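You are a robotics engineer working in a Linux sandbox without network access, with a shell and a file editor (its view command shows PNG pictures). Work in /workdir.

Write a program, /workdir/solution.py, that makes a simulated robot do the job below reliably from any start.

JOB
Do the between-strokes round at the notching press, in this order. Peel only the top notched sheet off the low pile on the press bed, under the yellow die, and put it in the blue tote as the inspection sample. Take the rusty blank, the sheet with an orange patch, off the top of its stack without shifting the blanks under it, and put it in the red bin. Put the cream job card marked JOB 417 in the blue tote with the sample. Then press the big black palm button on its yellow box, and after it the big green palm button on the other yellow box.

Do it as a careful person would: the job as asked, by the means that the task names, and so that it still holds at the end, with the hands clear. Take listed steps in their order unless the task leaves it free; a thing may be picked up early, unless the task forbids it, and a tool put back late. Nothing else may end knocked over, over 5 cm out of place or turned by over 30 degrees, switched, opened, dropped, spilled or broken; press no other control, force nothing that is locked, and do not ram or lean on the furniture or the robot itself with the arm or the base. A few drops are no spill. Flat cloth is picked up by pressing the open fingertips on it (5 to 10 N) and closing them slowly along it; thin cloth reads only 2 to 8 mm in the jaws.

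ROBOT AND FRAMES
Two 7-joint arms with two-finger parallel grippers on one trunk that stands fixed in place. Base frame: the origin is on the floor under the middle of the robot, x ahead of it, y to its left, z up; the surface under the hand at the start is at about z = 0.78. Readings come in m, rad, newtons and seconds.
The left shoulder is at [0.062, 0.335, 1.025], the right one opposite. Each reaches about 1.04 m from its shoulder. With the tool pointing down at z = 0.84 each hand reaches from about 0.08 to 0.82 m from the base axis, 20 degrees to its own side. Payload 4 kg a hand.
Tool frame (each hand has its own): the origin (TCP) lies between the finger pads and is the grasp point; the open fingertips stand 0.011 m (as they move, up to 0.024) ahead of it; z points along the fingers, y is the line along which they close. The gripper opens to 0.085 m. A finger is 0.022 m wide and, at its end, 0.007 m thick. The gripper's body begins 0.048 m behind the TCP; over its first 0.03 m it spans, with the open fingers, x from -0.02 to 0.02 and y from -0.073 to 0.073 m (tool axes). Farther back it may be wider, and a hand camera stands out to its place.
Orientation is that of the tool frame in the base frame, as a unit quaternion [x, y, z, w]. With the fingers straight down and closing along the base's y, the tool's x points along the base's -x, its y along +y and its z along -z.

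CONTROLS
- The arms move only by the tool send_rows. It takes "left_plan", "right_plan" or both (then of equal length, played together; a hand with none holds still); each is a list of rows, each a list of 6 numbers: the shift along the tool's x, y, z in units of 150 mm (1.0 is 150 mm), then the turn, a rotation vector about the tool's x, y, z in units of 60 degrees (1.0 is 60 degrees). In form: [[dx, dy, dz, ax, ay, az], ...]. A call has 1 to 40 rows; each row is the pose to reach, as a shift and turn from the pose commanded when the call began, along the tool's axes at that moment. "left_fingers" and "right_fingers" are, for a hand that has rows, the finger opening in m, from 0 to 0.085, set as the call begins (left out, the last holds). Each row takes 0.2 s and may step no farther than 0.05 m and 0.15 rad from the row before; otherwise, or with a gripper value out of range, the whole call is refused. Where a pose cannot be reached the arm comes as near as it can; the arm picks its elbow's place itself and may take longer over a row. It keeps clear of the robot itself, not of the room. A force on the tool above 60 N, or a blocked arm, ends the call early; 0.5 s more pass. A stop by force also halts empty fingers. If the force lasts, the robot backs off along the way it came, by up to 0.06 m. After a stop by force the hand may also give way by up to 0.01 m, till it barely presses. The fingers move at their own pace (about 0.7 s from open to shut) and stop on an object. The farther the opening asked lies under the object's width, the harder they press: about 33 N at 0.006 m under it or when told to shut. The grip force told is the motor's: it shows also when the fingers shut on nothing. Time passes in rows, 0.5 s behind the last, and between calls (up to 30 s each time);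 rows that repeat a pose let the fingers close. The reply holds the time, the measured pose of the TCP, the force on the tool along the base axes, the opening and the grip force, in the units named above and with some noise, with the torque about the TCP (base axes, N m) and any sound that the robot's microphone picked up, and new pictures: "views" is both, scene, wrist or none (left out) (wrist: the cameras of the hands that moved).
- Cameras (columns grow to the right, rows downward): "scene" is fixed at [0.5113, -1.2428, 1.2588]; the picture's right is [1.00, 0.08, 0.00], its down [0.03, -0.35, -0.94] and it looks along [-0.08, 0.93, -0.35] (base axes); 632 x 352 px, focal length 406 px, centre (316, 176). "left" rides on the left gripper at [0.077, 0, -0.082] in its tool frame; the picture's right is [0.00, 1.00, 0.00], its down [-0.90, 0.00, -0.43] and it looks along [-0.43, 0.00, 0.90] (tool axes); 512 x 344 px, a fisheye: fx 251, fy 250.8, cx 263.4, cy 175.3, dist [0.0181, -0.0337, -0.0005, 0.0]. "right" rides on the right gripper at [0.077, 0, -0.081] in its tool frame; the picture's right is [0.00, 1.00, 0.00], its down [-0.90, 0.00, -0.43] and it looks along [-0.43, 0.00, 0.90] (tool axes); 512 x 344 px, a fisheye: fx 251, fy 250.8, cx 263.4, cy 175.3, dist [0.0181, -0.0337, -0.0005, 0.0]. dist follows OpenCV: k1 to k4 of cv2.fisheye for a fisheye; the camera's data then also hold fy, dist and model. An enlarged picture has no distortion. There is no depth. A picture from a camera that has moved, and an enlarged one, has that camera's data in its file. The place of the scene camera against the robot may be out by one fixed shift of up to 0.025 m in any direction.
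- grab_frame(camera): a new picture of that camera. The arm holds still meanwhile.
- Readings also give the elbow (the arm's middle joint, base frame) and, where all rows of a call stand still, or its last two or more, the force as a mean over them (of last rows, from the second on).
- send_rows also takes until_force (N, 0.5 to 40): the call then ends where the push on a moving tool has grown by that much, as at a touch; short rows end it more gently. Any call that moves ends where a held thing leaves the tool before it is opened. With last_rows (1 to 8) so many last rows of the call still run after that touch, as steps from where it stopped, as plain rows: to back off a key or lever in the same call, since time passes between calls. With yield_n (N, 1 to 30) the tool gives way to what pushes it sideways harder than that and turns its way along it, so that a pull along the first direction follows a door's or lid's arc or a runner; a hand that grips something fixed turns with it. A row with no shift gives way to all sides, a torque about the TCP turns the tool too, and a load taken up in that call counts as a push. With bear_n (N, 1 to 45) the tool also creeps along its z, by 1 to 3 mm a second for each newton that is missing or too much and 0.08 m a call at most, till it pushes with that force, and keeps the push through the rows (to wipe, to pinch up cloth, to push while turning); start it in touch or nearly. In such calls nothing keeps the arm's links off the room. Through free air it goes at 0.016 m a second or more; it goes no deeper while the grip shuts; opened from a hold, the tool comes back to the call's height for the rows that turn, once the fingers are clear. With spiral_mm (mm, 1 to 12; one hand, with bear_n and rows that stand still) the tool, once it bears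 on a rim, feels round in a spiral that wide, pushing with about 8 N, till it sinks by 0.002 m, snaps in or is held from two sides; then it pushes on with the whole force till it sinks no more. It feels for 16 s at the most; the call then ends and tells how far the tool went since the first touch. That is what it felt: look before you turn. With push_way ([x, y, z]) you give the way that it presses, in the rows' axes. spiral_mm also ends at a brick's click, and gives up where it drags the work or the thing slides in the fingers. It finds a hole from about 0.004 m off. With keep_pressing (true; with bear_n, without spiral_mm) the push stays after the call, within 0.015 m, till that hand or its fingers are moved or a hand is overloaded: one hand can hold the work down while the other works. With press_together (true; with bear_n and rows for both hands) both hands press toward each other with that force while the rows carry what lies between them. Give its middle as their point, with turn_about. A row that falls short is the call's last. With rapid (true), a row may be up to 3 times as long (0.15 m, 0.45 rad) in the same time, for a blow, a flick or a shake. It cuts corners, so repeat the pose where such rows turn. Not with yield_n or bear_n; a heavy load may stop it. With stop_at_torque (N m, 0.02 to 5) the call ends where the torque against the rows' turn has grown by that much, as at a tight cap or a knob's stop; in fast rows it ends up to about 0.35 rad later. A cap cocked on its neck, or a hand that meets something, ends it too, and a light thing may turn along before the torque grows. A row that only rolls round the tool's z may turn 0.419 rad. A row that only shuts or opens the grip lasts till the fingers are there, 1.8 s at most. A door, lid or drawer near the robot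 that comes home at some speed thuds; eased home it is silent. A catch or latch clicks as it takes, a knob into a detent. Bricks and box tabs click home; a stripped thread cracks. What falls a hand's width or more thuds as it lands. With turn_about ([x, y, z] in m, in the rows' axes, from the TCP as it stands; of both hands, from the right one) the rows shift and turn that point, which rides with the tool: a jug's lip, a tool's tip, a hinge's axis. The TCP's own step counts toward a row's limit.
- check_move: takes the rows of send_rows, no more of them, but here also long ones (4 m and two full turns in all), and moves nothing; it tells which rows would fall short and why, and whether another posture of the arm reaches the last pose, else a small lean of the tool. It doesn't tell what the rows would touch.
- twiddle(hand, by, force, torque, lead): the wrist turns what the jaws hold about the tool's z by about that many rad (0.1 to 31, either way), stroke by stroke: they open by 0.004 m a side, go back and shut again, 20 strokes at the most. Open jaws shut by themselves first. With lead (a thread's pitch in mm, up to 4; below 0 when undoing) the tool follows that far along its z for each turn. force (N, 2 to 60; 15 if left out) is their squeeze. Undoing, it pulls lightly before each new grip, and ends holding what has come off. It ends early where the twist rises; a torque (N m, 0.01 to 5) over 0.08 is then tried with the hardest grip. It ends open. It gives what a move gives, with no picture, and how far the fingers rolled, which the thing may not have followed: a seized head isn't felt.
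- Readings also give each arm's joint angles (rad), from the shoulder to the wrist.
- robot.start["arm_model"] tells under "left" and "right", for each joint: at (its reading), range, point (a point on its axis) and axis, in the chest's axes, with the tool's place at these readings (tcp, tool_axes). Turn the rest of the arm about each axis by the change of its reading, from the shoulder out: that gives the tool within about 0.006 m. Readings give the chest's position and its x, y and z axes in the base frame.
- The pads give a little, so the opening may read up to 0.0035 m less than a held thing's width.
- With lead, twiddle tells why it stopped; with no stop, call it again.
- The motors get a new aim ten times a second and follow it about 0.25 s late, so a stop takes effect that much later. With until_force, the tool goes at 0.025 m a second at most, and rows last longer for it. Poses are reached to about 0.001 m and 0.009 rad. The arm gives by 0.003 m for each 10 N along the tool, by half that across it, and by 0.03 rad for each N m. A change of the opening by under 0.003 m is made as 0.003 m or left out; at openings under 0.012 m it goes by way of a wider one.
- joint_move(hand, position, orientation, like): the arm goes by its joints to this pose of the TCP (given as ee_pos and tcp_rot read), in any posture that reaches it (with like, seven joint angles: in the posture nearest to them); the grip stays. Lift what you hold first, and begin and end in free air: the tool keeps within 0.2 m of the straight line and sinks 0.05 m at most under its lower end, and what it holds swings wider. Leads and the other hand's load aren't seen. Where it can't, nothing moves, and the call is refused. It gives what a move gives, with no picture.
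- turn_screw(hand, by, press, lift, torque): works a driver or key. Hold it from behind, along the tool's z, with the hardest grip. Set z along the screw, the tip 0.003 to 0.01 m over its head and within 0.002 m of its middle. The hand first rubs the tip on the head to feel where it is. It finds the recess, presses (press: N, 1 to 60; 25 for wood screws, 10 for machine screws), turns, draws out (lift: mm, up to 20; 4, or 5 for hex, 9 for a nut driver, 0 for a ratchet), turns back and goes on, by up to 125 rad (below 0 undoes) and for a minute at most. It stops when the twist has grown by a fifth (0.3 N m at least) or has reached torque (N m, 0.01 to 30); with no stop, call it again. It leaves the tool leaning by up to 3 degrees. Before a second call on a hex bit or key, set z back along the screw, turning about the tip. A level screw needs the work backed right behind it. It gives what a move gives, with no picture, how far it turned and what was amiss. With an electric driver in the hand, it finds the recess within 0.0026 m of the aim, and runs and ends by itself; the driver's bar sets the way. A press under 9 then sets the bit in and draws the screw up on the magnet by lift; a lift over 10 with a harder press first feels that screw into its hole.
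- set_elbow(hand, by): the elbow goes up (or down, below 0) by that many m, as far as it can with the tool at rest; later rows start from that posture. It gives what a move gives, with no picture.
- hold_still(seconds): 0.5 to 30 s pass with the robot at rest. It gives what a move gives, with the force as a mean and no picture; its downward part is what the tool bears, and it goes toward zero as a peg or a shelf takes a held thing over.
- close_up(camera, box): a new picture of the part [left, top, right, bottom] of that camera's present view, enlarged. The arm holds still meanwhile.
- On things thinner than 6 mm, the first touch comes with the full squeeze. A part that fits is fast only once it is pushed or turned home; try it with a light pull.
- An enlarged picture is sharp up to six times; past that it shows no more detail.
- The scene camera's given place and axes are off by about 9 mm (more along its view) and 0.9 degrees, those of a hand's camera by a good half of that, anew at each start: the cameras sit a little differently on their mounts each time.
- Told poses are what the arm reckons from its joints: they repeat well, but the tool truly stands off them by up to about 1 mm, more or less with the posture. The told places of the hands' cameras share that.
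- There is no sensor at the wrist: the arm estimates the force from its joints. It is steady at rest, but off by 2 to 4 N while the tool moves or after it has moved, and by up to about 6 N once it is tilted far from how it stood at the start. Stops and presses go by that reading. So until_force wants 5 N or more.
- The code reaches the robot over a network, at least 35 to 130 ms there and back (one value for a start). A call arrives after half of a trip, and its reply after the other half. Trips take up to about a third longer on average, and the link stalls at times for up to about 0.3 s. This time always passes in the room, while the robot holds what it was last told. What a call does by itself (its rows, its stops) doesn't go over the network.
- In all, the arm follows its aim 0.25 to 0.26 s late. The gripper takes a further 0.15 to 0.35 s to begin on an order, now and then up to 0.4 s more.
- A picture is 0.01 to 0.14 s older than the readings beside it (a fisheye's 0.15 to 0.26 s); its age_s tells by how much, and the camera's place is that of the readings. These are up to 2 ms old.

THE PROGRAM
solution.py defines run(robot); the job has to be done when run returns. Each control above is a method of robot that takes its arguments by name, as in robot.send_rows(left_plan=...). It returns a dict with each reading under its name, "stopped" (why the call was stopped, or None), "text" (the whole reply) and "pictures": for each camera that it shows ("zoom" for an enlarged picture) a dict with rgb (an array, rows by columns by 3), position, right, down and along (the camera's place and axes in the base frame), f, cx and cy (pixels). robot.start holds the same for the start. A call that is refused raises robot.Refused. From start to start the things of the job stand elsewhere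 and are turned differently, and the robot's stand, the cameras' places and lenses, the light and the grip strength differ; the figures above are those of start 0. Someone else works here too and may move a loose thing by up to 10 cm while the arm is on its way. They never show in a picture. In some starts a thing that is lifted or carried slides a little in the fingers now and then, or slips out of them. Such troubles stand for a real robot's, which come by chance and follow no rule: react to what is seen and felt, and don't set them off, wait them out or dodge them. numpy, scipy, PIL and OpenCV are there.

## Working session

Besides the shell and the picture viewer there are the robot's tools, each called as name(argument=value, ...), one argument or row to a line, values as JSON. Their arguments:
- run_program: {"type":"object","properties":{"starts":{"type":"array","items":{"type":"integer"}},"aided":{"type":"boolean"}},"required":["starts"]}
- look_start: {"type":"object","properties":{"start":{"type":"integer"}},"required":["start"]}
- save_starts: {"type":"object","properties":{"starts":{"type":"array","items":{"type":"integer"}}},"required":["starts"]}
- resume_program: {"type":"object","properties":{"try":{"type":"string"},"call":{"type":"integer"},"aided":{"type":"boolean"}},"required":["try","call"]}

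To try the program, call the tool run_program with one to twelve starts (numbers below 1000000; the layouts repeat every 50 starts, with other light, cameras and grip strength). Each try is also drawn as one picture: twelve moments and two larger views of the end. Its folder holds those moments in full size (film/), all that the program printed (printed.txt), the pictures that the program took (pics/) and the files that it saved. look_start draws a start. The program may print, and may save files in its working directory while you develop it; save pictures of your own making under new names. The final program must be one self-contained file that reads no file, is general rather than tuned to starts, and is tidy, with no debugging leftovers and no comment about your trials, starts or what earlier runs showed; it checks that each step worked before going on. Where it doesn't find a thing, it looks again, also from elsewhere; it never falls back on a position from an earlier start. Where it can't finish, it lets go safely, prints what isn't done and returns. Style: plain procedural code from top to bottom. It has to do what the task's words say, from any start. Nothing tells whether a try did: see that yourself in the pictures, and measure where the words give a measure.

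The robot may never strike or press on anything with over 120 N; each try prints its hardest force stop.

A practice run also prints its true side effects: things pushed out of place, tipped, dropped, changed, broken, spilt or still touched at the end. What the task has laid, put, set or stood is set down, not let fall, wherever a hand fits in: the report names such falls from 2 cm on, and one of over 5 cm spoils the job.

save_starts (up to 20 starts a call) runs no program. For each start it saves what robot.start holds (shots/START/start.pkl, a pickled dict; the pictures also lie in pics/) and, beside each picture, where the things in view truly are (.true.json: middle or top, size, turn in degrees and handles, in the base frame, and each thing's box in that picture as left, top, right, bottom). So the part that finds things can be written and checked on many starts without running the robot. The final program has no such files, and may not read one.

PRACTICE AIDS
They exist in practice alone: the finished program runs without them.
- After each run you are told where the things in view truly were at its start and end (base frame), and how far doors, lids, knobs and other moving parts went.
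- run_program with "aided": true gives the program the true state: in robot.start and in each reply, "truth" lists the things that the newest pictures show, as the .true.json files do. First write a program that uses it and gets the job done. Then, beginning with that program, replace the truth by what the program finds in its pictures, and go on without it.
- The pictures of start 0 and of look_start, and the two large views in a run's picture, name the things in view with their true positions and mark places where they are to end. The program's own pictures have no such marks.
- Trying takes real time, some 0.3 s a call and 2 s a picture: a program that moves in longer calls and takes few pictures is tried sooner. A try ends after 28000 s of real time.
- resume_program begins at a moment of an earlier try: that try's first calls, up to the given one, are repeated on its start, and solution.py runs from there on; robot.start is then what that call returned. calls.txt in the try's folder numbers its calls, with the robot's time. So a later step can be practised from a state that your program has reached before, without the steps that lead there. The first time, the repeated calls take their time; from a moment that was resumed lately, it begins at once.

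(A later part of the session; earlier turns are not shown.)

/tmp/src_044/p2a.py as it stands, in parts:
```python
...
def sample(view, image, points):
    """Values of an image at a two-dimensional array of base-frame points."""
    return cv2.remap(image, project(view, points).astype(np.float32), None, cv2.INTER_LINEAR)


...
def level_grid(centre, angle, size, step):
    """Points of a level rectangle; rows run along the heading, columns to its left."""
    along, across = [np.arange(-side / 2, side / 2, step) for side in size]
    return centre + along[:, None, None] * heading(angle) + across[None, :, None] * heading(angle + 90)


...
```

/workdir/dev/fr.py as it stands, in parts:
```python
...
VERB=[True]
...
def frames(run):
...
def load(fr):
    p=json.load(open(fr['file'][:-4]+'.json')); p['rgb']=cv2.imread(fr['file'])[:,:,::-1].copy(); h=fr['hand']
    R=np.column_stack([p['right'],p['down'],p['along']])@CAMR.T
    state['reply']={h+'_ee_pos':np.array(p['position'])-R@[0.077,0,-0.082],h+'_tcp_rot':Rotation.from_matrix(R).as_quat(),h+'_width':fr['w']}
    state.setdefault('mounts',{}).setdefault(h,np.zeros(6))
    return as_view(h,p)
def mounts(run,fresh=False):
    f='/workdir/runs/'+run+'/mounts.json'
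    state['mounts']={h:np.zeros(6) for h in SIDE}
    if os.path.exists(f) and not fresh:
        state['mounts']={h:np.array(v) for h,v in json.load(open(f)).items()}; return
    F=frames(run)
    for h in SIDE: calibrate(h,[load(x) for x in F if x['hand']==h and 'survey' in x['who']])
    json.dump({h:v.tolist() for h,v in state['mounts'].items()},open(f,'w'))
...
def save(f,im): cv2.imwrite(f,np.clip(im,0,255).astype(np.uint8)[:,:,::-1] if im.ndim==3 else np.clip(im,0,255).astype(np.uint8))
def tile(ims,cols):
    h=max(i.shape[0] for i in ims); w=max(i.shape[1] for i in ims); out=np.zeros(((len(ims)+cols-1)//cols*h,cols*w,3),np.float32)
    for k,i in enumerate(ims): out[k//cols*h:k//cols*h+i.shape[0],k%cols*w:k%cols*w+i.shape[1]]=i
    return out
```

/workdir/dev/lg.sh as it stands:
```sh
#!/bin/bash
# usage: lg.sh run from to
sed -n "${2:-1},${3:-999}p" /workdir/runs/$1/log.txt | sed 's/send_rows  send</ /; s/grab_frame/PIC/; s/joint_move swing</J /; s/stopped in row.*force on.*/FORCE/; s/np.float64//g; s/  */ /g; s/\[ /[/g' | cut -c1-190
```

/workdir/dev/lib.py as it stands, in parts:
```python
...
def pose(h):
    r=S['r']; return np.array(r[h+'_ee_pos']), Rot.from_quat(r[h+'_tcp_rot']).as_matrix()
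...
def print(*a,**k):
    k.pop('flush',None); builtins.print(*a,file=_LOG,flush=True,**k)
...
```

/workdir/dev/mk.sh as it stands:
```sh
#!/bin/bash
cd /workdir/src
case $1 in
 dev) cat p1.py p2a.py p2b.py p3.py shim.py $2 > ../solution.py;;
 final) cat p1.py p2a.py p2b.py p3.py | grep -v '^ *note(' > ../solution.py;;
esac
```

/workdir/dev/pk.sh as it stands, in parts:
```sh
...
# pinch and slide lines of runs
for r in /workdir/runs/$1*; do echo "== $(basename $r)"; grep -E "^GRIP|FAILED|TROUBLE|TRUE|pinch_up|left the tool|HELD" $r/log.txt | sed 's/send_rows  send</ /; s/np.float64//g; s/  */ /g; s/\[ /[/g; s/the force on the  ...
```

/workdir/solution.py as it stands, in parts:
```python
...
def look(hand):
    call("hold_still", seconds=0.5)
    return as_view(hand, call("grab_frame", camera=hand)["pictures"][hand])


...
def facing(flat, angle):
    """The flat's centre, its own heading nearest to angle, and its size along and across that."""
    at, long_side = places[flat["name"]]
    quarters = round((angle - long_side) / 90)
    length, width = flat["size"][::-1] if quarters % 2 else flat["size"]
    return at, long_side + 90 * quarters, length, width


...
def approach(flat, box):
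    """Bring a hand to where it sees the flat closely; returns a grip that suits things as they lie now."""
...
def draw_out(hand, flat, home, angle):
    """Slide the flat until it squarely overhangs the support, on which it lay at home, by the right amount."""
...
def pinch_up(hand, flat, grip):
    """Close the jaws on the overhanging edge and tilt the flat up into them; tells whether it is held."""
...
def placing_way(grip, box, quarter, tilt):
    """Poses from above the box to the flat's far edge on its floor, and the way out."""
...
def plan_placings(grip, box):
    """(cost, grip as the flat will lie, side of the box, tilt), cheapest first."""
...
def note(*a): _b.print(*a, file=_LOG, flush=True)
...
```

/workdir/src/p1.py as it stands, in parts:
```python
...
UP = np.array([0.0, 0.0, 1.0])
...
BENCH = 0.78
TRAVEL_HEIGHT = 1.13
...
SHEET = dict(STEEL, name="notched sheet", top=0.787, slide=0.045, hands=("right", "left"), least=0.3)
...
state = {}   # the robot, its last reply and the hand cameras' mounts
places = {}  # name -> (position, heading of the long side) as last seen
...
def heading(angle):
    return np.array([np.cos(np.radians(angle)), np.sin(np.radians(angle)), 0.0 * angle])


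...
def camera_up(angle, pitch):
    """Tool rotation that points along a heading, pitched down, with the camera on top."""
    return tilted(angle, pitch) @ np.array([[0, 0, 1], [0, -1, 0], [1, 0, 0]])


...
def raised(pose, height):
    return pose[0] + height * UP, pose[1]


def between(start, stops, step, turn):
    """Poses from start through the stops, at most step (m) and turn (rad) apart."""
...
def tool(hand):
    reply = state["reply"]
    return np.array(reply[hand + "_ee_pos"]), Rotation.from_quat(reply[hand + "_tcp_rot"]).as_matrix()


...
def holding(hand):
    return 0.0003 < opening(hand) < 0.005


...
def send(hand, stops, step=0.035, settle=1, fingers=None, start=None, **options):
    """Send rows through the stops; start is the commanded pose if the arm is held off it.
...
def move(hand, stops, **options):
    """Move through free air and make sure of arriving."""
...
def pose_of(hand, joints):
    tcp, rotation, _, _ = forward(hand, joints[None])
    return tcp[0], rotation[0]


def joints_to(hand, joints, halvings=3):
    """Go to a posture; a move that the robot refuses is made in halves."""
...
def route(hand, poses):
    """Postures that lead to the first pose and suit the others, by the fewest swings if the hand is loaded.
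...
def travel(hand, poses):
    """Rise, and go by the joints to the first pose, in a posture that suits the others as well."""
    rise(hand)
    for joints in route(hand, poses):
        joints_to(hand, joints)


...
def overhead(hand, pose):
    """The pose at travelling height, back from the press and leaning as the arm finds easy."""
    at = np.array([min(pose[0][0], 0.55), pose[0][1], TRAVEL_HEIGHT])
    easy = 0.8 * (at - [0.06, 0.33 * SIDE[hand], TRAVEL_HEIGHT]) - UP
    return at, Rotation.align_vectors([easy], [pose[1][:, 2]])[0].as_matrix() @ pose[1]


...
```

View /workdir/runs/054_start231/film.png

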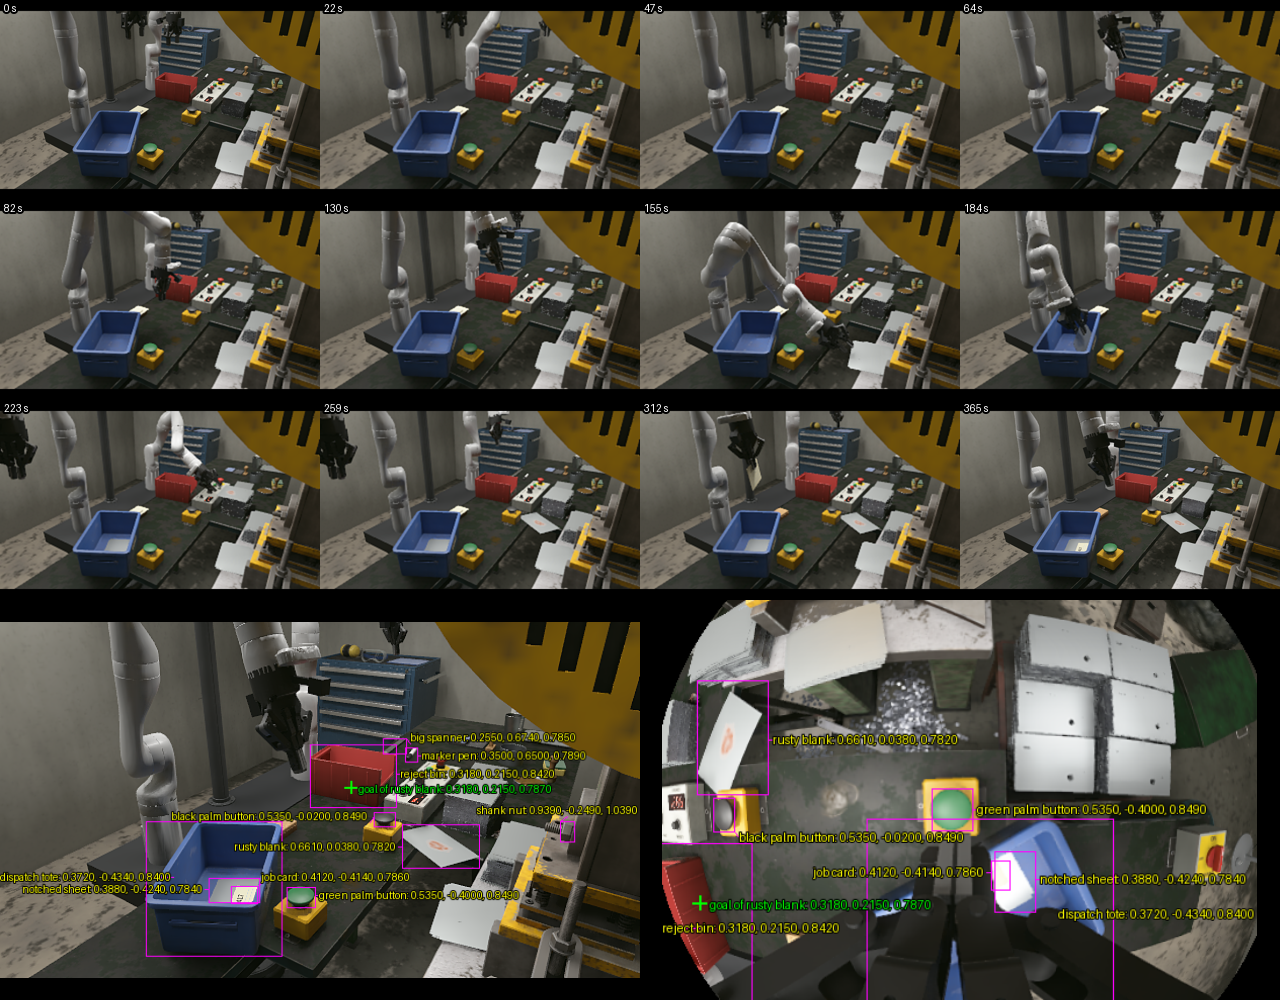

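```bash
cd /workdir; dev/lg.sh 054_start231 118 142; echo; dev/lg.sh 054_start226 168 200; cat runs/054_start231/printed.txt | head -20
```

```text
 ERR rusty blank [-1.4 -1.3] 0.0
 96 222.6 l move<pinch_up [0.5796 0.1945 0.913 ] F [-0.3 -0.1 4.8] w 0.0328 0.0 
 97 224.4 l move<pinch_up [0.6142 0.1967 0.8869] F [-2.4 2.8 4.1] w 0.0328 0.1 
 98 226.5 l touch<pinch_up [0.6145 0.196 0.8802] F [-2. 1.8 5.7] w 0.0332 0.6 the force on the tool change
 99 227.7 l pinch_up<transfer [0.6148 0.1953 0.8788] F [-3.3 2.6 15.2] w 0.034 4.4 
100 229.5 l pinch_up<transfer [0.617 0.1945 0.8847] F [-3.2 1.8 16.3] w 0.0204 44.2 
101 233.5 l pinch_up<transfer [0.637 0.1956 0.9462] F [-1.4 0.1 2.7] w 0.0008 36.7 
 HELD rusty blank [-0.038 0.001 0.047]
102 236.9 l move<rise [0.5492 0.196 1.1303] F [-0.7 0.2 3.1] w 0.0 34.3 the held thing left the tool
TROUBLE the left hand did not arrive (stopped in row 9 (left hand): the held thing left the tool; the commanded pose is now the measured one)
104 237.9 l PIC look<seen_in<transfer [0.5492 0.1959 1.1302] F [-1.1 0.7 3.1] w 0.0 34.6 
 TRUE rusty blank [0.661, 0.038, 0.782] -33.0 tilt 1
105 244.0 l joint_move joints_to<travel<seen_in [0.3171 0.2137 1.1053] F [1.2 0.2 2.5] w 0.0 34.6 [0.5 -0.3 -0.1 2. 0.2 1.2 -0.6] 
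107 245.1 l PIC look<seen_in<transfer [0.317 0.2137 1.1053] F [1.3 0.1 2.4] w 0.0 34.4 
IN BOX 0.7882882882882883
GRIP ['right', (179.8400431750061), 46, -1, 0, 0.0] 3.005470982382265
108 258.8 l move<rise [0.317 0.2138 1.1297] F [1.1 1.5 4.8] w 0.0 34.8 
109 262.7 l joint_move joints_to<travel<use_only [0.2497 0.6609 1.1805] F [1. -1.4 3.1] w 0.0 34.3 [-0.5 0. 0.6 1.4 -0. 1.5 0. ] 
110 271.1 r joint_move joints_to<travel<approach [0.3537 -0.1418 1.1304] F [0.9 1.2 -0.3] w 0.016 0.1 [0.2 -0.1 -0.3 1.7 -0. 1.3 2.6] 
112 272.1 r PIC look<approach<transfer [0.3539 -0.142 1.1304] F [0.9 1.3 -0.2] w 0.016 0.1 
QUALITY blue tote 0.4572266966116953
 ERR blue tote [3.5 -5.1] -0.1
113 275.5 r move<approach [0.3537 -0.1416 0.9215] F [-1.4 1.4 0. ] w 0.03 0.1 
115 276.6 r PIC look<approach<transfer [0.3536 -0.1416 0.9218] F [-1.2 1.2 0. ] w 0.03 0.1 
EDGES [6.8854 5.8569 6.7457 5.953 ]

129 314.6 r move<pinch_up [0.3762 -0.0101 0.846 ] F [-0.8 -2.3 3.1] w 0.03 0.1 
130 316.2 r move<pinch_up [0.3548 -0.0103 0.8238] F [0.4 -1.1 2.1] w 0.03 0.0 
131 318.0 r touch<pinch_up [0.3548 -0.0096 0.8175] F [-1.3 -2.6 3.7] w 0.03 0.4 the force on the tool change
132 319.2 r pinch_up<transfer [0.3549 -0.0095 0.8173] F [-1.7 -3.3 6.3] w 0.0307 1.9 
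133 320.8 r pinch_up<transfer [0.3535 -0.0096 0.8217] F [-2.9 -1.6 15.2] w 0.018 24.0 
134 321.9 r send_rows pinch_up<transfer [0.3564 -0.0108 0.8887] F [-0.8 -1.2 2.6] w 0.0024 18.5 
 HELD job card [-0.001 -0. 0.048]
135 323.7 r move<rise [0.3565 -0.0106 1.0204] F [-0.2 -1.9 1. ] w 0.0 19.8 the held thing left the tool
TROUBLE the right hand did not arrive (stopped in row 7 (right hand): the held thing left the tool; the commanded pose is now the measured one)
136 326.1 r move<rise [0.3562 -0.0101 1.1296] F [0.7 -0.2 0.2] w 0.0 19.2 
138 327.2 r PIC look<seen_in<transfer [0.3563 -0.0101 1.1294] F [0.7 -0.4 0. ] w 0.0 19.6 
 TRUE job card [0.385, -0.009, 0.781] -91.0 tilt 0
 TRUE sanding block [0.309, -0.012, 0.795] -90.0 tilt 0
IN BOX 0.0
139 330.0 r joint_move joints_to<travel<seen_in [0.3697 -0.3301 1.0999] F [0.1 0.8 -0.1] w 0.0 18.9 [0. -0.3 0. 2. 0. 1.1 -0. ] 
141 331.1 r PIC look<seen_in<transfer [0.3697 -0.3301 1.0998] F [-0.2 0.6 -0.3] w 0.0 19.7 
IN BOX 0.33733941152092833
142 332.6 r move<rise [0.3691 -0.3298 1.1308] F [0.7 -0.6 0.7] w 0.0 19.1 
143 335.4 r joint_move joints_to<travel<use_only [0.2497 -0.6601 1.1799] F [0.5 0.9 -0.5] w 0.0 19.4 [-0.5 0. 0.5 1.4 -0. 1.5 0. ] 
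144 339.3 l joint_move joints_to<travel<press_button [0.5146 0.0288 1.1301] F [-0.6 -1.1 0. ] w 0.0161 0.0 [0.4 0.3 -0.2 1.4 0.1 1.1 -0.6] 
145 340.9 l move<press_button [0.5153 0.0287 1.0009] F [-1.7 1. 0.3] w 0.0852 0.0 
147 342.0 l PIC look<press_button [0.5153 0.0288 1.0014] F [-1.7 0.9 0.5] w 0.0852 0.1 
QUALITY black 0.8821820943793499
 ERR black [0.9 -0.4] 0.0
148 345.0 l move<push_home [0.5355 0.0301 0.8867] F [-1.7 0.1 1.7] w 0.0 17.3 
149 346.0 l push_home<press_button [0.5357 0.0299 0.8797] F [-2.3 1.5 4.2] w 0.0 13.9 
150 347.0 l push_home<press_button [0.5358 0.0298 0.8781] F [-2.3 1.4 5.1] w 0.0 14.2 
151 348.0 l push_home<press_button [0.5358 0.0298 0.8758] F [-2.7 1.6 7.5] w 0.0 13.9 heard: click
152 349.0 l push_home<press_button [0.5357 0.0299 0.8744] F [-3.1 1.9 9.7] w 0.0 14.6 
153 350.0 l push_home<press_button [0.5357 0.0299 0.8744] F [-4.1 2.5 13.1] w 0.0 14.3 
154 351.4 l push_home<press_button [0.5356 0.0293 0.9112] F [-1.2 0.2 -0.5] w 0.0 17.7 
155 353.5 l move<rise [0.5346 0.0298 1.1297] F [-1.2 -0.1 0.7] w 0.0 17.4 
156 357.2 l joint_move joints_to<travel<use_only [0.2496 0.6598 1.1803] F [-1.9 0.8 1.1] w 0.0 17.6 [-0.6 0. 0.5 1.4 -0. 1.5 0. ] 
The round is done.
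```

```bash
cd /workdir; cat > /tmp/m.py <<'EOF'
exec(open('/workdir/dev/fr.py').read()); VERB[0]=False
ims=[]
for run in ['054_start231','054_start226']:
    mounts(run); F=frames(run)
    grid=level_grid(np.array([0.5,0,BENCH]),0,(1.1,2.0),0.0016)
    best=np.full(grid.shape[:2],9.); out=np.zeros(grid.shape)
    for fr in F:
        v=load(fr)
        if v['at'][2]<1.1 or 0.0003<fr['w']<0.005: continue
        d=np.linalg.norm(grid[...,:2]-v['at'][:2],axis=2)+9*(sample(v,v['clear'],grid)<0.99)
        m=d<best; best[m]=d[m]; out[m]=sample(v,v['rgb'],grid)[m]
    B=[t for fr in F for t in fr['truth'] if t['name']=='black palm button'][0]['centre']
    out=(255*(out/255)**0.6)[::-1,::-1].astype(np.uint8).copy()
    def px(x,y): return (int((1.0-y)/0.0016),int((1.05-x)/0.0016))
    for dx in np.arange(-0.5,0.51,0.1):
        for dy in np.arange(-1,1.01,0.1): cv2.circle(out,px(B[0]+dx,B[1]+dy),2,(255,0,255) if abs(dx)>1e-3 and abs(dy)>1e-3 else (0,255,0),-1)
    print(run,B); ims.append(out)
save('/tmp/o.png',tile(ims,1))
EOF
python /tmp/m.py
```

```text
054_start231 [0.535, -0.02, 0.849]
054_start226 [0.535, 0.03, 0.849]
```

View /tmp/o.png

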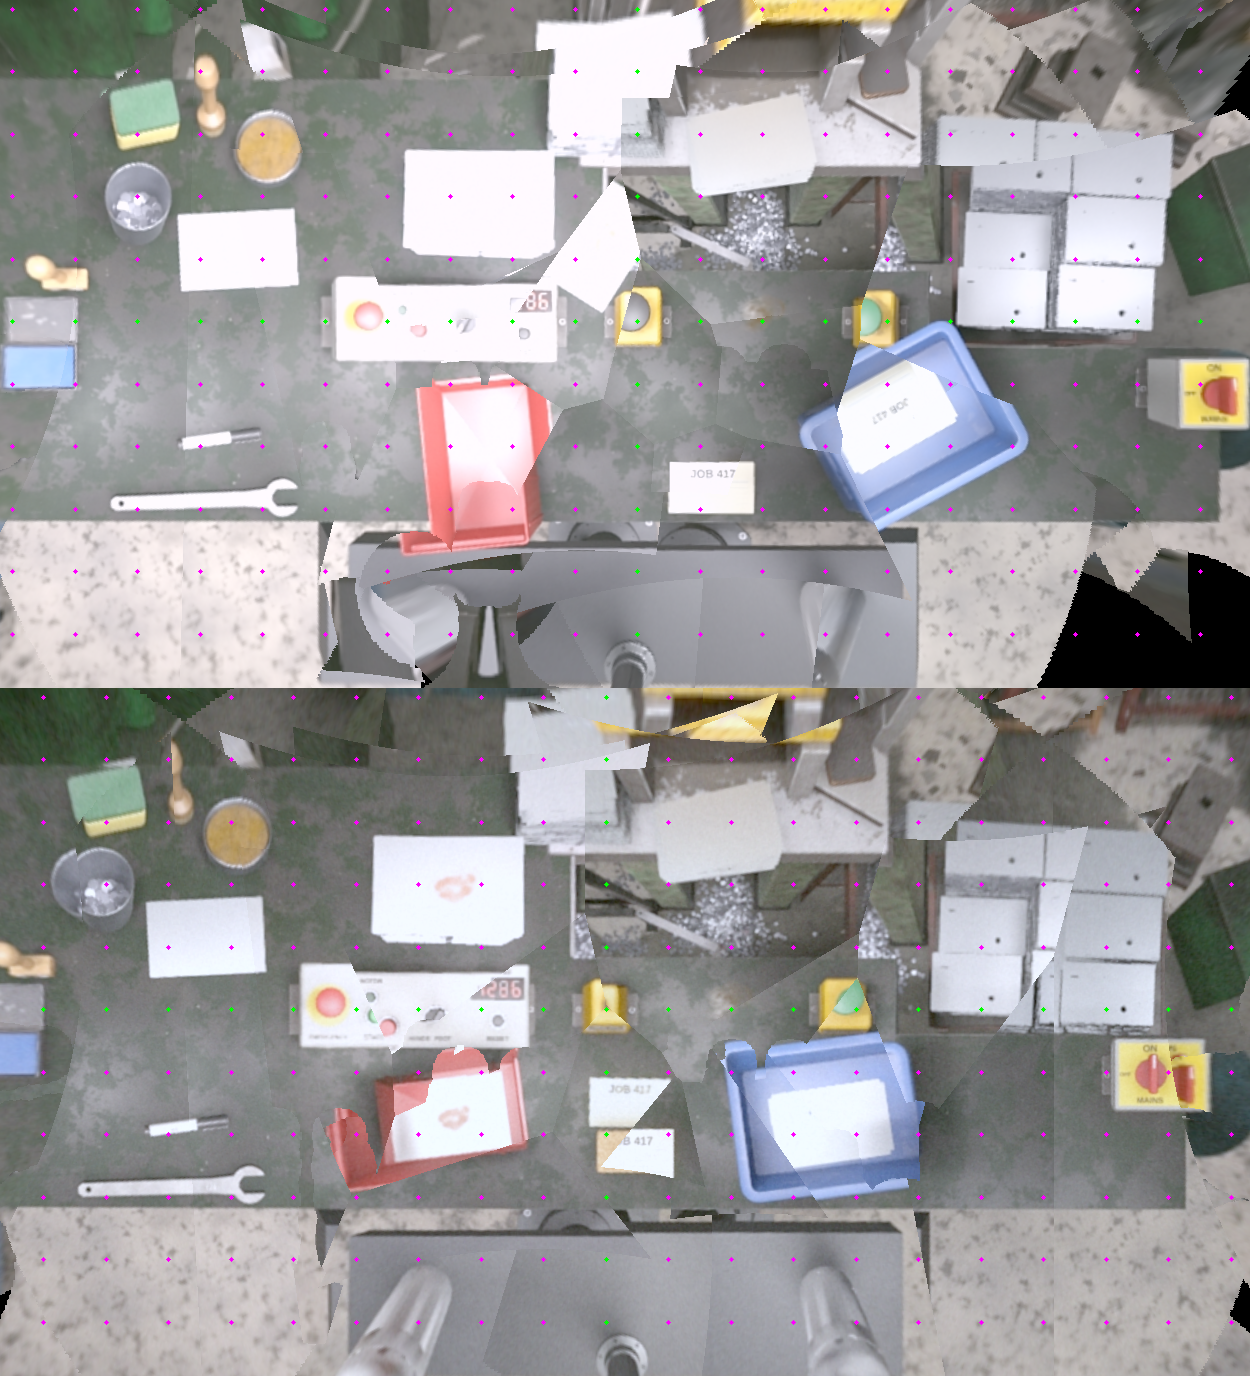

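```bash
cd /workdir; for d in runs/0[3-5]*_start*; do n=$(grep -c "held thing left" $d/log.txt 2>/dev/null); if [ "${n:-0}" -gt 0 ]; then echo "== $d"; grep -B3 -m1 "held thing left" $d/log.txt | grep -v HELD | sed 's/send_rows  send</ /; s/  */ /g' | cut -c1-130 | tail -3;  grep -A12 -m1 "held thing left" $d/log.txt | grep TRUE | head -2; fi; done; ls -d runs/0[3-5]*_start* | wc -l
```

```text
== runs/035_start188
 90 181.4 r pinch_up<take [ 0.7288 -0.1253 0.7866] F [-1.5 0.5 9. ] w 0.0403 3.2 
 91 182.9 r pinch_up<take [ 0.7308 -0.1246 0.7927] F [-3.4 0.7 12.9] w 0.0247 31.2 
 92 184.2 r pinch_up<take [ 0.7277 -0.1252 0.8029] F [-1.5 2. 0.7] w 0.0 21.2 the held thing left the tool
      TRUE notched sheet [0.805, -0.104, 0.787] -75.0 tilt 0
== runs/035_start191
 74 163.5 r pinch_up<take [ 0.7397 -0.158 0.7869] F [0.4 0.8 8.9] w 0.042 2.9 
 75 165.3 r pinch_up<take [ 0.741 -0.158 0.7968] F [-3.1 1.5 17.4] w 0.0119 41.7 
 76 166.3 r pinch_up<take [ 0.74 -0.1589 0.7974] F [0. 2.2 0.2] w 0.0 29.6 the held thing left the tool
      TRUE notched sheet [0.811, -0.102, 0.787] -76.0 tilt 0
== runs/037_start188
 2 176.1 r move [ 0.6976 -0.1331 0.8223] F [-1.3 2.5 3. ] w 0.0365 0.0 
 3 177.9 r move [ 0.7302 -0.1236 0.7931] F [-0.9 1.2 1.2] w 0.0365 0.2 
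 4 179.7 r send_rows send [ 0.7328 -0.1238 0.8021] F [-1.6 1.3 5.1] w 0.0 25.4 the held thing left the tool
      TRUE notched sheet [0.809, -0.104, 0.787] -75.0 tilt 0
== runs/038_start191
 4 162.0 r touch [ 0.7399 -0.1587 0.7877] F [1.2 1.1 1.6] w 0.0416 0.4 the force on the tool change
 5 163.1 r send_rows send [ 0.7401 -0.1587 0.7869] F [0. 1.6 9.4] w 0.042 1.9 
 6 165.8 r send_rows send [ 0.742 -0.1589 0.7918] F [1. 2.4 1. ] w 0.029 1.5 the held thing left the tool
      TRUE notched sheet [0.827, -0.1, 0.787] -72.0 tilt 0
== runs/039_start188
 92 354.9 r touch [ 0.7355 -0.1258 0.7869] F [-1.3 0.7 3.5] w 0.0451 0.6 the force on the tool change
 93 356.1 r send_rows send [ 0.7351 -0.126 0.7859] F [-1.8 0.4 10.1] w 0.0461 3.6 
 94 358.9 r send_rows send [ 0.7365 -0.1258 0.7912] F [-1.7 -0.2 3.3] w 0.0336 1.2 the held thing left the tool
      TRUE notched sheet [0.812, -0.101, 0.787] -73.0 tilt 0
== runs/040_start188
 73 159.3 r touch<pinch_up [ 0.7332 -0.1241 0.7871] F [-1.7 1.6 2.5] w 0.0389 1.0 the force on the tool change
 74 160.5 r pinch_up<take [ 0.7339 -0.123 0.7863] F [-2.2 1.1 9. ] w 0.0396 3.3 
 75 163.2 r pinch_up<take [ 0.7356 -0.122 0.7915] F [-1.9 1.3 4.6] w 0.0276 1.6 the held thing left the tool
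      TRUE notched sheet [0.812, -0.104, 0.787] -76.0 tilt 0
== runs/040_start191
 74 165.7 r touch<pinch_up [ 0.7428 -0.1488 0.787 ] F [0.5 2.1 0.7] w 0.0437 1.1 the force on the tool change
 75 166.8 r pinch_up<take [ 0.7423 -0.1491 0.7865] F [1.6 1.2 8.5] w 0.0441 3.9 
 76 169.5 r pinch_up<take [ 0.7434 -0.1495 0.7913] F [0.9 1.7 1.8] w 0.0315 1.1 the held thing left the tool
== runs/040_start205
115 238.0 l grab_frame look<hover<transfer [0.4085 0.062 1.0439] F [ 1.2 0.6 -0.5] w 0.0008 5.0 
 TRUE rusty blank [0.42, 0.086, 0.982] -95.0 tilt 81
116 240.5 l move<set_down [0.4244 0.0619 0.9106] F [-0.6 0.7 1. ] w 0.0008 19.9 the held thing left the tool
== runs/040_start209
 70 161.7 r move<rise [ 0.55 -0.2328 1.1299] F [-0.4 0.5 -4. ] w 0.0008 8.4 
PUT 3 70 True [1.95, 2.85, 3.05, 3.18, 3.66, 3.86, 6.05, 6.08]
 71 166.2 r joint_move joints_to<travel<hover [ 0.3693 -0.5563 1.1686] F [-0.1 -0.3 -0.8] w 0.0 25.0 [-0.3 0. 0.4 1.5 -0.1 1.5 -1.
      TRUE notched sheet [0.313, -0.593, 0.784] -108.0 tilt 0
== runs/040_start210
 67 155.7 r pinch_up<take [ 0.7277 -0.1738 0.7851] F [0.8 0.8 6.6] w 0.034 3.2 
 68 157.4 r pinch_up<take [ 0.7289 -0.1739 0.7902] F [-0.6 -0.3 10.3] w 0.0208 29.5 
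 69 158.7 r pinch_up<take [ 0.7318 -0.1727 0.8082] F [ 0. -0.6 6.5] w 0.0124 33.8 the held thing left the tool
      TRUE notched sheet [0.789, -0.159, 0.787] -77.0 tilt 0
== runs/041_start188
 4 179.8 r touch [ 0.7296 -0.1237 0.7868] F [-1.1 1.4 4. ] w 0.0348 0.6 the force on the tool change
 5 181.0 r send_rows send [ 0.7288 -0.124 0.7858] F [-0.7 2.1 10.1] w 0.0355 3.3 
 6 184.0 r send_rows send [ 0.7317 -0.1231 0.7958] F [-2.5 2.3 8.4] w 0.0204 21.5 the held thing left the tool
      TRUE notched sheet [0.807, -0.106, 0.787] -76.0 tilt 0
== runs/042_start191
 5 163.0 r send_rows send [ 0.747 -0.1806 0.7854] F [-0.7 2.8 11.7] w 0.042 3.2 
 6 164.6 r send_rows send [ 0.7493 -0.1814 0.7921] F [-0.3 1. 15. ] w 0.0262 41.3 
 7 166.1 r send_rows send [ 0.7482 -0.181 0.806 ] F [ 0.4 2.4 -0.7] w 0.0 33.4 the held thing left the tool
      TRUE notched sheet [0.812, -0.103, 0.787] -73.0 tilt 0
== runs/043_start188
152 352.2 r pinch_up<take [ 0.2986 -0.0029 0.8181] F [-0.1 -0.4 6.2] w 0.0331 1.5 
153 353.9 r pinch_up<take [ 0.2986 -0.0003 0.8217] F [-0.4 2.4 11.7] w 0.0211 31.0 
154 356.1 r send_rows pinch_up<take<transfer [0.3013 0.0094 0.8958] F [-1.3 -0.8 6.2] w 0.0031 25.5 the held thing left the tool
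      TRUE job card [0.389, -0.24, 1.094] -107.0 tilt 77
== runs/043_start191
129 273.2 l pinch_up<take [0.6227 0.297 0.884 ] F [-0.4 1.8 17. ] w 0.0206 41.6 
130 277.1 l pinch_up<take [0.642 0.2981 0.946 ] F [ 0.3 2.6 -1.5] w 0.0007 34.5 
131 278.4 l move<rise [0.6347 0.2975 1.0055] F [-0.5 2.2 -1.5] w 0.0 33.5 the held thing left the tool
      TRUE rusty blank [0.692, 0.334, 0.88] -89.0 tilt 0
== runs/043_start211
197 421.8 r pinch_up<take [ 0.3557 -0.3094 0.8173] F [0.2 1.4 6. ] w 0.0304 2.3 
198 423.4 r pinch_up<take [ 0.3547 -0.3092 0.8226] F [-0.5 1.3 19.5] w 0.0172 44.2 
199 424.4 r send_rows pinch_up<take<transfer [ 0.3571 -0.3092 0.8885] F [-0.3 -2.7 -0.3] w 0.0 31.9 the held thing left the tool
== runs/043_start212
PUT 3 70 True [2.04, 2.21, 3.07, 3.15, 3.55, 3.75, 4.69, 4.89]
104 237.3 l joint_move joints_to<travel<hover [0.0342 0.7809 1.3048] F [ 2. -0.5 -1.4] w 0.0007 28.5 [-1.5 0.1 -0.5 1.4 0.9 1.5 0.
105 242.2 l joint_move joints_to<travel<hover [0.3824 0.1929 1.2044] F [-0.1 0.3 -0.3] w 0.0 28.4 [ 0.3 -0. -0.4 1.4 0.3 1.6 0.8] 
      TRUE reject bin [0.353, 0.02, 0.843] 139.0 tilt 0
      TRUE rusty blank [0.426, 0.169, 0.819] -41.0 tilt 140
== runs/044_start214
122 276.2 l pinch_up<transfer [0.6164 0.1958 0.8833] F [ 0.7 2.4 12.7] w 0.0219 29.0 
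123 280.3 l pinch_up<transfer [0.6364 0.1962 0.9466] F [-1.6 0.1 -0.5] w 0.0008 21.4 
124 282.6 l move<rise [0.6145 0.1967 1.0306] F [-0.1 0.7 1.3] w 0.0 23.3 the held thing left the tool
      TRUE rusty blank [0.675, 0.216, 0.88] -130.0 tilt 0
== runs/046_start214
 7 284.6 l send_rows send [0.6298 0.1962 1.0066] F [ 0.4 0. -0.8] w 0.0008 21.7 
 8 285.8 l send_rows send [0.6238 0.1953 1.0164] F [ 0.1 1.9 -0.1] w 0.0 23.3 the held thing left the tool
== runs/048_start214
 40 350.2 l touch<pinch_up [0.609 0.1994 0.8801] F [0.7 2.4 2.5] w 0.0327 0.9 the force on the tool change
 41 352.2 l pinch_up [0.6073 0.2007 0.8742] F [-2.7 0.2 5.9] w 0.034 3.1 
 42 353.1 l pinch_up [0.6077 0.201 0.8703] F [0. 0. 0.7] w 0.0 22.3 the held thing left the tool
      TRUE rusty blank [0.621, 0.232, 0.834] -91.0 tilt 64
== runs/051_start241
132 286.0 l touch<pinch_up [0.618 0.2964 0.8822] F [-2.4 2. 1.7] w 0.0403 0.3 the force on the tool change
133 288.0 l pinch_up<transfer [0.6172 0.2952 0.8786] F [-9.3 3.6 9.7] w 0.0439 3.6 
134 289.2 l pinch_up<transfer [0.6177 0.296 0.8719] F [0.1 0.3 0.7] w 0.0 15.4 the held thing left the tool
      TRUE rusty blank [0.638, 0.335, 0.84] -91.0 tilt 84
== runs/053_start222
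 ERR blue tote [-0.1 -0.6] 0.4
146 326.7 r move<set_down [ 0.3872 -0.5414 0.9129] F [ 2. -0.4 1.8] w 0.0009 14.9 
147 332.4 r touch<set_down [ 0.3887 -0.5395 0.8658] F [ 1.5 -0.9 1.9] w 0.0 18.6 the held thing left the tool
      TRUE dispatch tote [0.392, -0.53, 0.84] -86.0 tilt 0
      TRUE job card [0.39, -0.601, 0.786] -86.0 tilt 0
== runs/053_start223
 79 184.2 r move<rise [ 0.5506 -0.177 1.1308] F [-0.7 -0.1 -1. ] w 0.0007 7.1 
PUT 3 70 True [2.28, 2.73, 2.93, 3.32, 3.7, 3.9]
 80 185.7 r joint_move joints_to<travel<hover [ 0.5342 -0.284 1.1376] F [-0.5 0.6 1. ] w 0.0 1.2 [-0.4 0.2 -0.7 1.4 0.2 1.2 1.3] t
      TRUE notched sheet [0.892, -0.113, 0.032] -160.0 tilt 165
== runs/053_start241
 83 192.5 r pinch_up<transfer [ 0.7411 -0.1224 0.7796] F [-1.6 -0.8 12.2] w 0.0691 4.8 
 84 194.6 r pinch_up<transfer [ 0.7437 -0.124 0.7877] F [-0.9 -3.1 19.9] w 0.0484 20.0 
 85 196.5 r pinch_up<transfer [ 0.7388 -0.1262 0.8163] F [ 0.5 -1.3 0.3] w 0.0 17.0 the held thing left the tool
      TRUE notched sheet [0.81, -0.104, 0.787] -79.0 tilt 0
== runs/054_start226
133 320.8 r pinch_up<transfer [ 0.3535 -0.0096 0.8217] F [-2.9 -1.6 15.2] w 0.018 24.0 
134 321.9 r send_rows pinch_up<transfer [ 0.3564 -0.0108 0.8887] F [-0.8 -1.2 2.6] w 0.0024 18.5 
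135 323.7 r move<rise [ 0.3565 -0.0106 1.0204] F [-0.2 -1.9 1. ] w 0.0 19.8 the held thing left the tool
      TRUE job card [0.385, -0.009, 0.781] -91.0 tilt 0
      TRUE sanding block [0.309, -0.012, 0.795] -90.0 tilt 0
== runs/054_start231
100 229.5 l pinch_up<transfer [0.617 0.1945 0.8847] F [-3.2 1.8 16.3] w 0.0204 44.2 
101 233.5 l pinch_up<transfer [0.637 0.1956 0.9462] F [-1.4 0.1 2.7] w 0.0008 36.7 
102 236.9 l move<rise [0.5492 0.196 1.1303] F [-0.7 0.2 3.1] w 0.0 34.3 the held thing left the tool
      TRUE rusty blank [0.661, 0.038, 0.782] -33.0 tilt 1
66
```

```bash
cd /workdir; cat dev/plan.py; cat dev/resume.py; cat /tmp/p.py; ls shots | head -3; ls shots/0
```

```text
import sys,pickle,types,time
sys.path.insert(0,'/workdir')
from tab import truth
exec(''.join(open('/workdir/src/'+f).read() for f in ['p1.py','p2a.py','p2b.py','p3.py']))
np.set_printoptions(precision=3,suppress=True,linewidth=200)
note=lambda *a:None
NAMES={"blue tote":"dispatch tote","red bin":"reject bin","black":"black palm button","green":"green palm button"}
def setup(s):
    st=pickle.load(open(f'/workdir/shots/{s}/start.pkl','rb')); state.update(robot=types.SimpleNamespace(start=st),reply=dict(st)); places.clear()
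    T=[t for v in truth(s).values() for t in v]
    for n,z in (("blue tote",.9),("red bin",.905),("black",.835),("green",.835),("job card",.812),("notched sheet",.787),("rusty blank",.8805)):
        t=max([t for t in T if t['name']==NAMES.get(n,n)],key=lambda t:t['centre'][2])
        places[n]=np.array([*t['centre'][:2],z]),t.get('yaw',0)+90*(n=='red bin')
    for h in SIDE: state['reply'][h+'_joint angles']=postures(h,[rest_pose(h)])[0][1]
"""usage: resume.py run body.py  -> builds solution.py with places and mounts of that run preset, then body as run()"""
import sys,subprocess,textwrap
run_=sys.argv[1]
exec(open('/workdir/dev/fr.py').read()); VERB[0]=False; mounts(run_); M={h:v.tolist() for h,v in state['mounts'].items()}
exec(open('/workdir/dev/plan.py').read()); setup(int(run_.split('start')[1])%50)
P={k:(v[0].tolist(),float(v[1])) for k,v in places.items()}
s='''
def run(robot):
    state.update(robot=robot, reply=robot.start, mounts={h:np.array(v) for h,v in %r.items()})
    places.update({k:(np.array(v[0]),v[1]) for k,v in %r.items()})
    for h in SIDE: places[h+" spot"]=np.array([0.43,0.45*SIDE[h],BENCH]),90
    def true(name): return max([t for t in state["reply"]["truth"] if t["name"]==name],key=lambda t:t["centre"][2])
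'''%(M,P)+textwrap.indent(open(sys.argv[2]).read(),'    ')
open('/workdir/src/t6.py','w').write(s); subprocess.run(['/workdir/dev/mk.sh','dev','t6.py'])
exec(open('/workdir/dev/plan.py').read())
for s in range(int(sys.argv[1]),50,2):
    setup(s); out=[]
    for flat,box in ((SHEET,TOTE),(BLANK,BIN),(CARD,TOTE)):
        t0=time.time(); g,way=plan_grip(flat,box,flat['edges'],flat['slide'])
        if not g: out.append('NONE'); continue
        t1=time.time(); o=plan_placings(g,box)[0]
        out.append('%s a%-3d p%d r%2d s%3d o%3.0f g%2.0f q%d t%d%s (%.0f,%.1f)'%(g['hand'][0],g['angle'],g['pitch'],g['roll'],g['skew'],1000*g['offset'],1000*taking_way(flat,g,flat['slide'])[1],o[2],o[3],' F'[o[1]['roll']!=g['roll']],t1-t0,time.time()-t1))
    print('%2d'%s,' | '.join(out),flush=True)
0
1
10
pics
start.pkl
```

```bash
cd /workdir; python - <<'EOF'
import re
s=open('src/p1.py').read()
s=s.replace('''    """The pose at travelling height, back from the press and leaning as the arm finds easy."""
    at = np.array([min(pose[0][0], 0.55), pose[0][1], TRAVEL_HEIGHT])''','''    """The pose at travelling height, over the bench and leaning as the arm finds easy."""
    at = np.array([min(pose[0][0], 0.45 if holding(hand) else 0.55), pose[0][1], TRAVEL_HEIGHT])''')
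open('src/p1.py','w').write(s)
EOF
cat > src/t7.py <<'EOF'

_RNG = []
def drop(flat, grip, box, options):
    """practice only: open the jaws somewhere on the way"""
    hand = grip["hand"]
    if not _RNG: _RNG.append(np.random.default_rng(int(abs(state["robot"].start["pictures"]["left"]["f"]) * 1000 + abs(places["blue tote"][0][0]) * 1e5)))
    now = tool(hand); back = -heading(grip["angle"]) * (0.05 if flat is SHEET else 0)
    clear = now[0] + back + 0.05 * UP, now[1]
    poses = between(now, [raised(now, 0.02), clear, overhead(hand, clear)], 0.035, 0.11)
    u = _RNG[0].uniform(0, 1)
    if u < 0.55:
        k = int(u / 0.55 * len(poses))
    else:
        move(hand, poses[-1:] if 0 else [raised(now, 0.02), clear, overhead(hand, clear)])
        _, held, quarter, tilt = options[0]
        way = [np.array(state["reply"][hand + "_joint angles"])] + route(hand, placing_way(held, box, quarter, tilt))
        share = (u - 0.55) / 0.45 * 0.8
        joints_to(hand, way[0] + max(share, 0.05) * (way[1] - way[0]))
        poses = [pose_of(hand, way[0] + (share + d) * (way[1] - way[0])) for d in (0.06, 0.12, 0.18)]; k = 0
    if k: send(hand, poses[:k], step=0.05, settle=0)
    send(hand, poses[k:k + 3], step=0.05, fingers=0.005, settle=2)
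    send(hand, [tool(hand)], fingers=0, settle=3)
    note("DROP", flat["name"], round(u, 2), tool(hand)[0])
EOF
cat > src/t8.py <<'EOF'

def transfer(flat, box):
    try:
        grip = state["grip"] = approach(flat, box)
        hand = grip["hand"]
        home, angle, _, _ = facing(flat, grip["angle"])
        draw_out(hand, flat, home, angle)
        options = plan_placings(grip, box)
        if pinch_up(hand, flat, grip):
            drop(flat, grip, box, options)
            x, y, _ = tool(hand)[0]
            x = np.clip(x - 0.03, 0.33, 0.55)
            travel(hand, [(np.array([x, y, 1.15]), camera_up(0, 80))])
            for dy in (0, 0.1, -0.1):
                move(hand, [(np.array([x, y + dy, 1.15]), camera_up(0, 80))], fingers=0.085)
                look(hand)
            ts = [t for t in state["reply"]["truth"] if t["name"] == flat["name"]]
            note("LANDED", flat["name"], [(np.subtract(t["centre"], places["black"][0] * [1, 1, 0]).round(3).tolist(), t["yaw"], t["tilt"]) for t in ts])
    except RuntimeError as e:
        note("FAILED", e)
def press_button(colour): pass
EOF
cat src/t7.py src/t8.py > src/t9.py; dev/mk.sh dev t9.py; python -c "import ast;ast.parse(open('solution.py').read())"
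```

```text
(no output)
```

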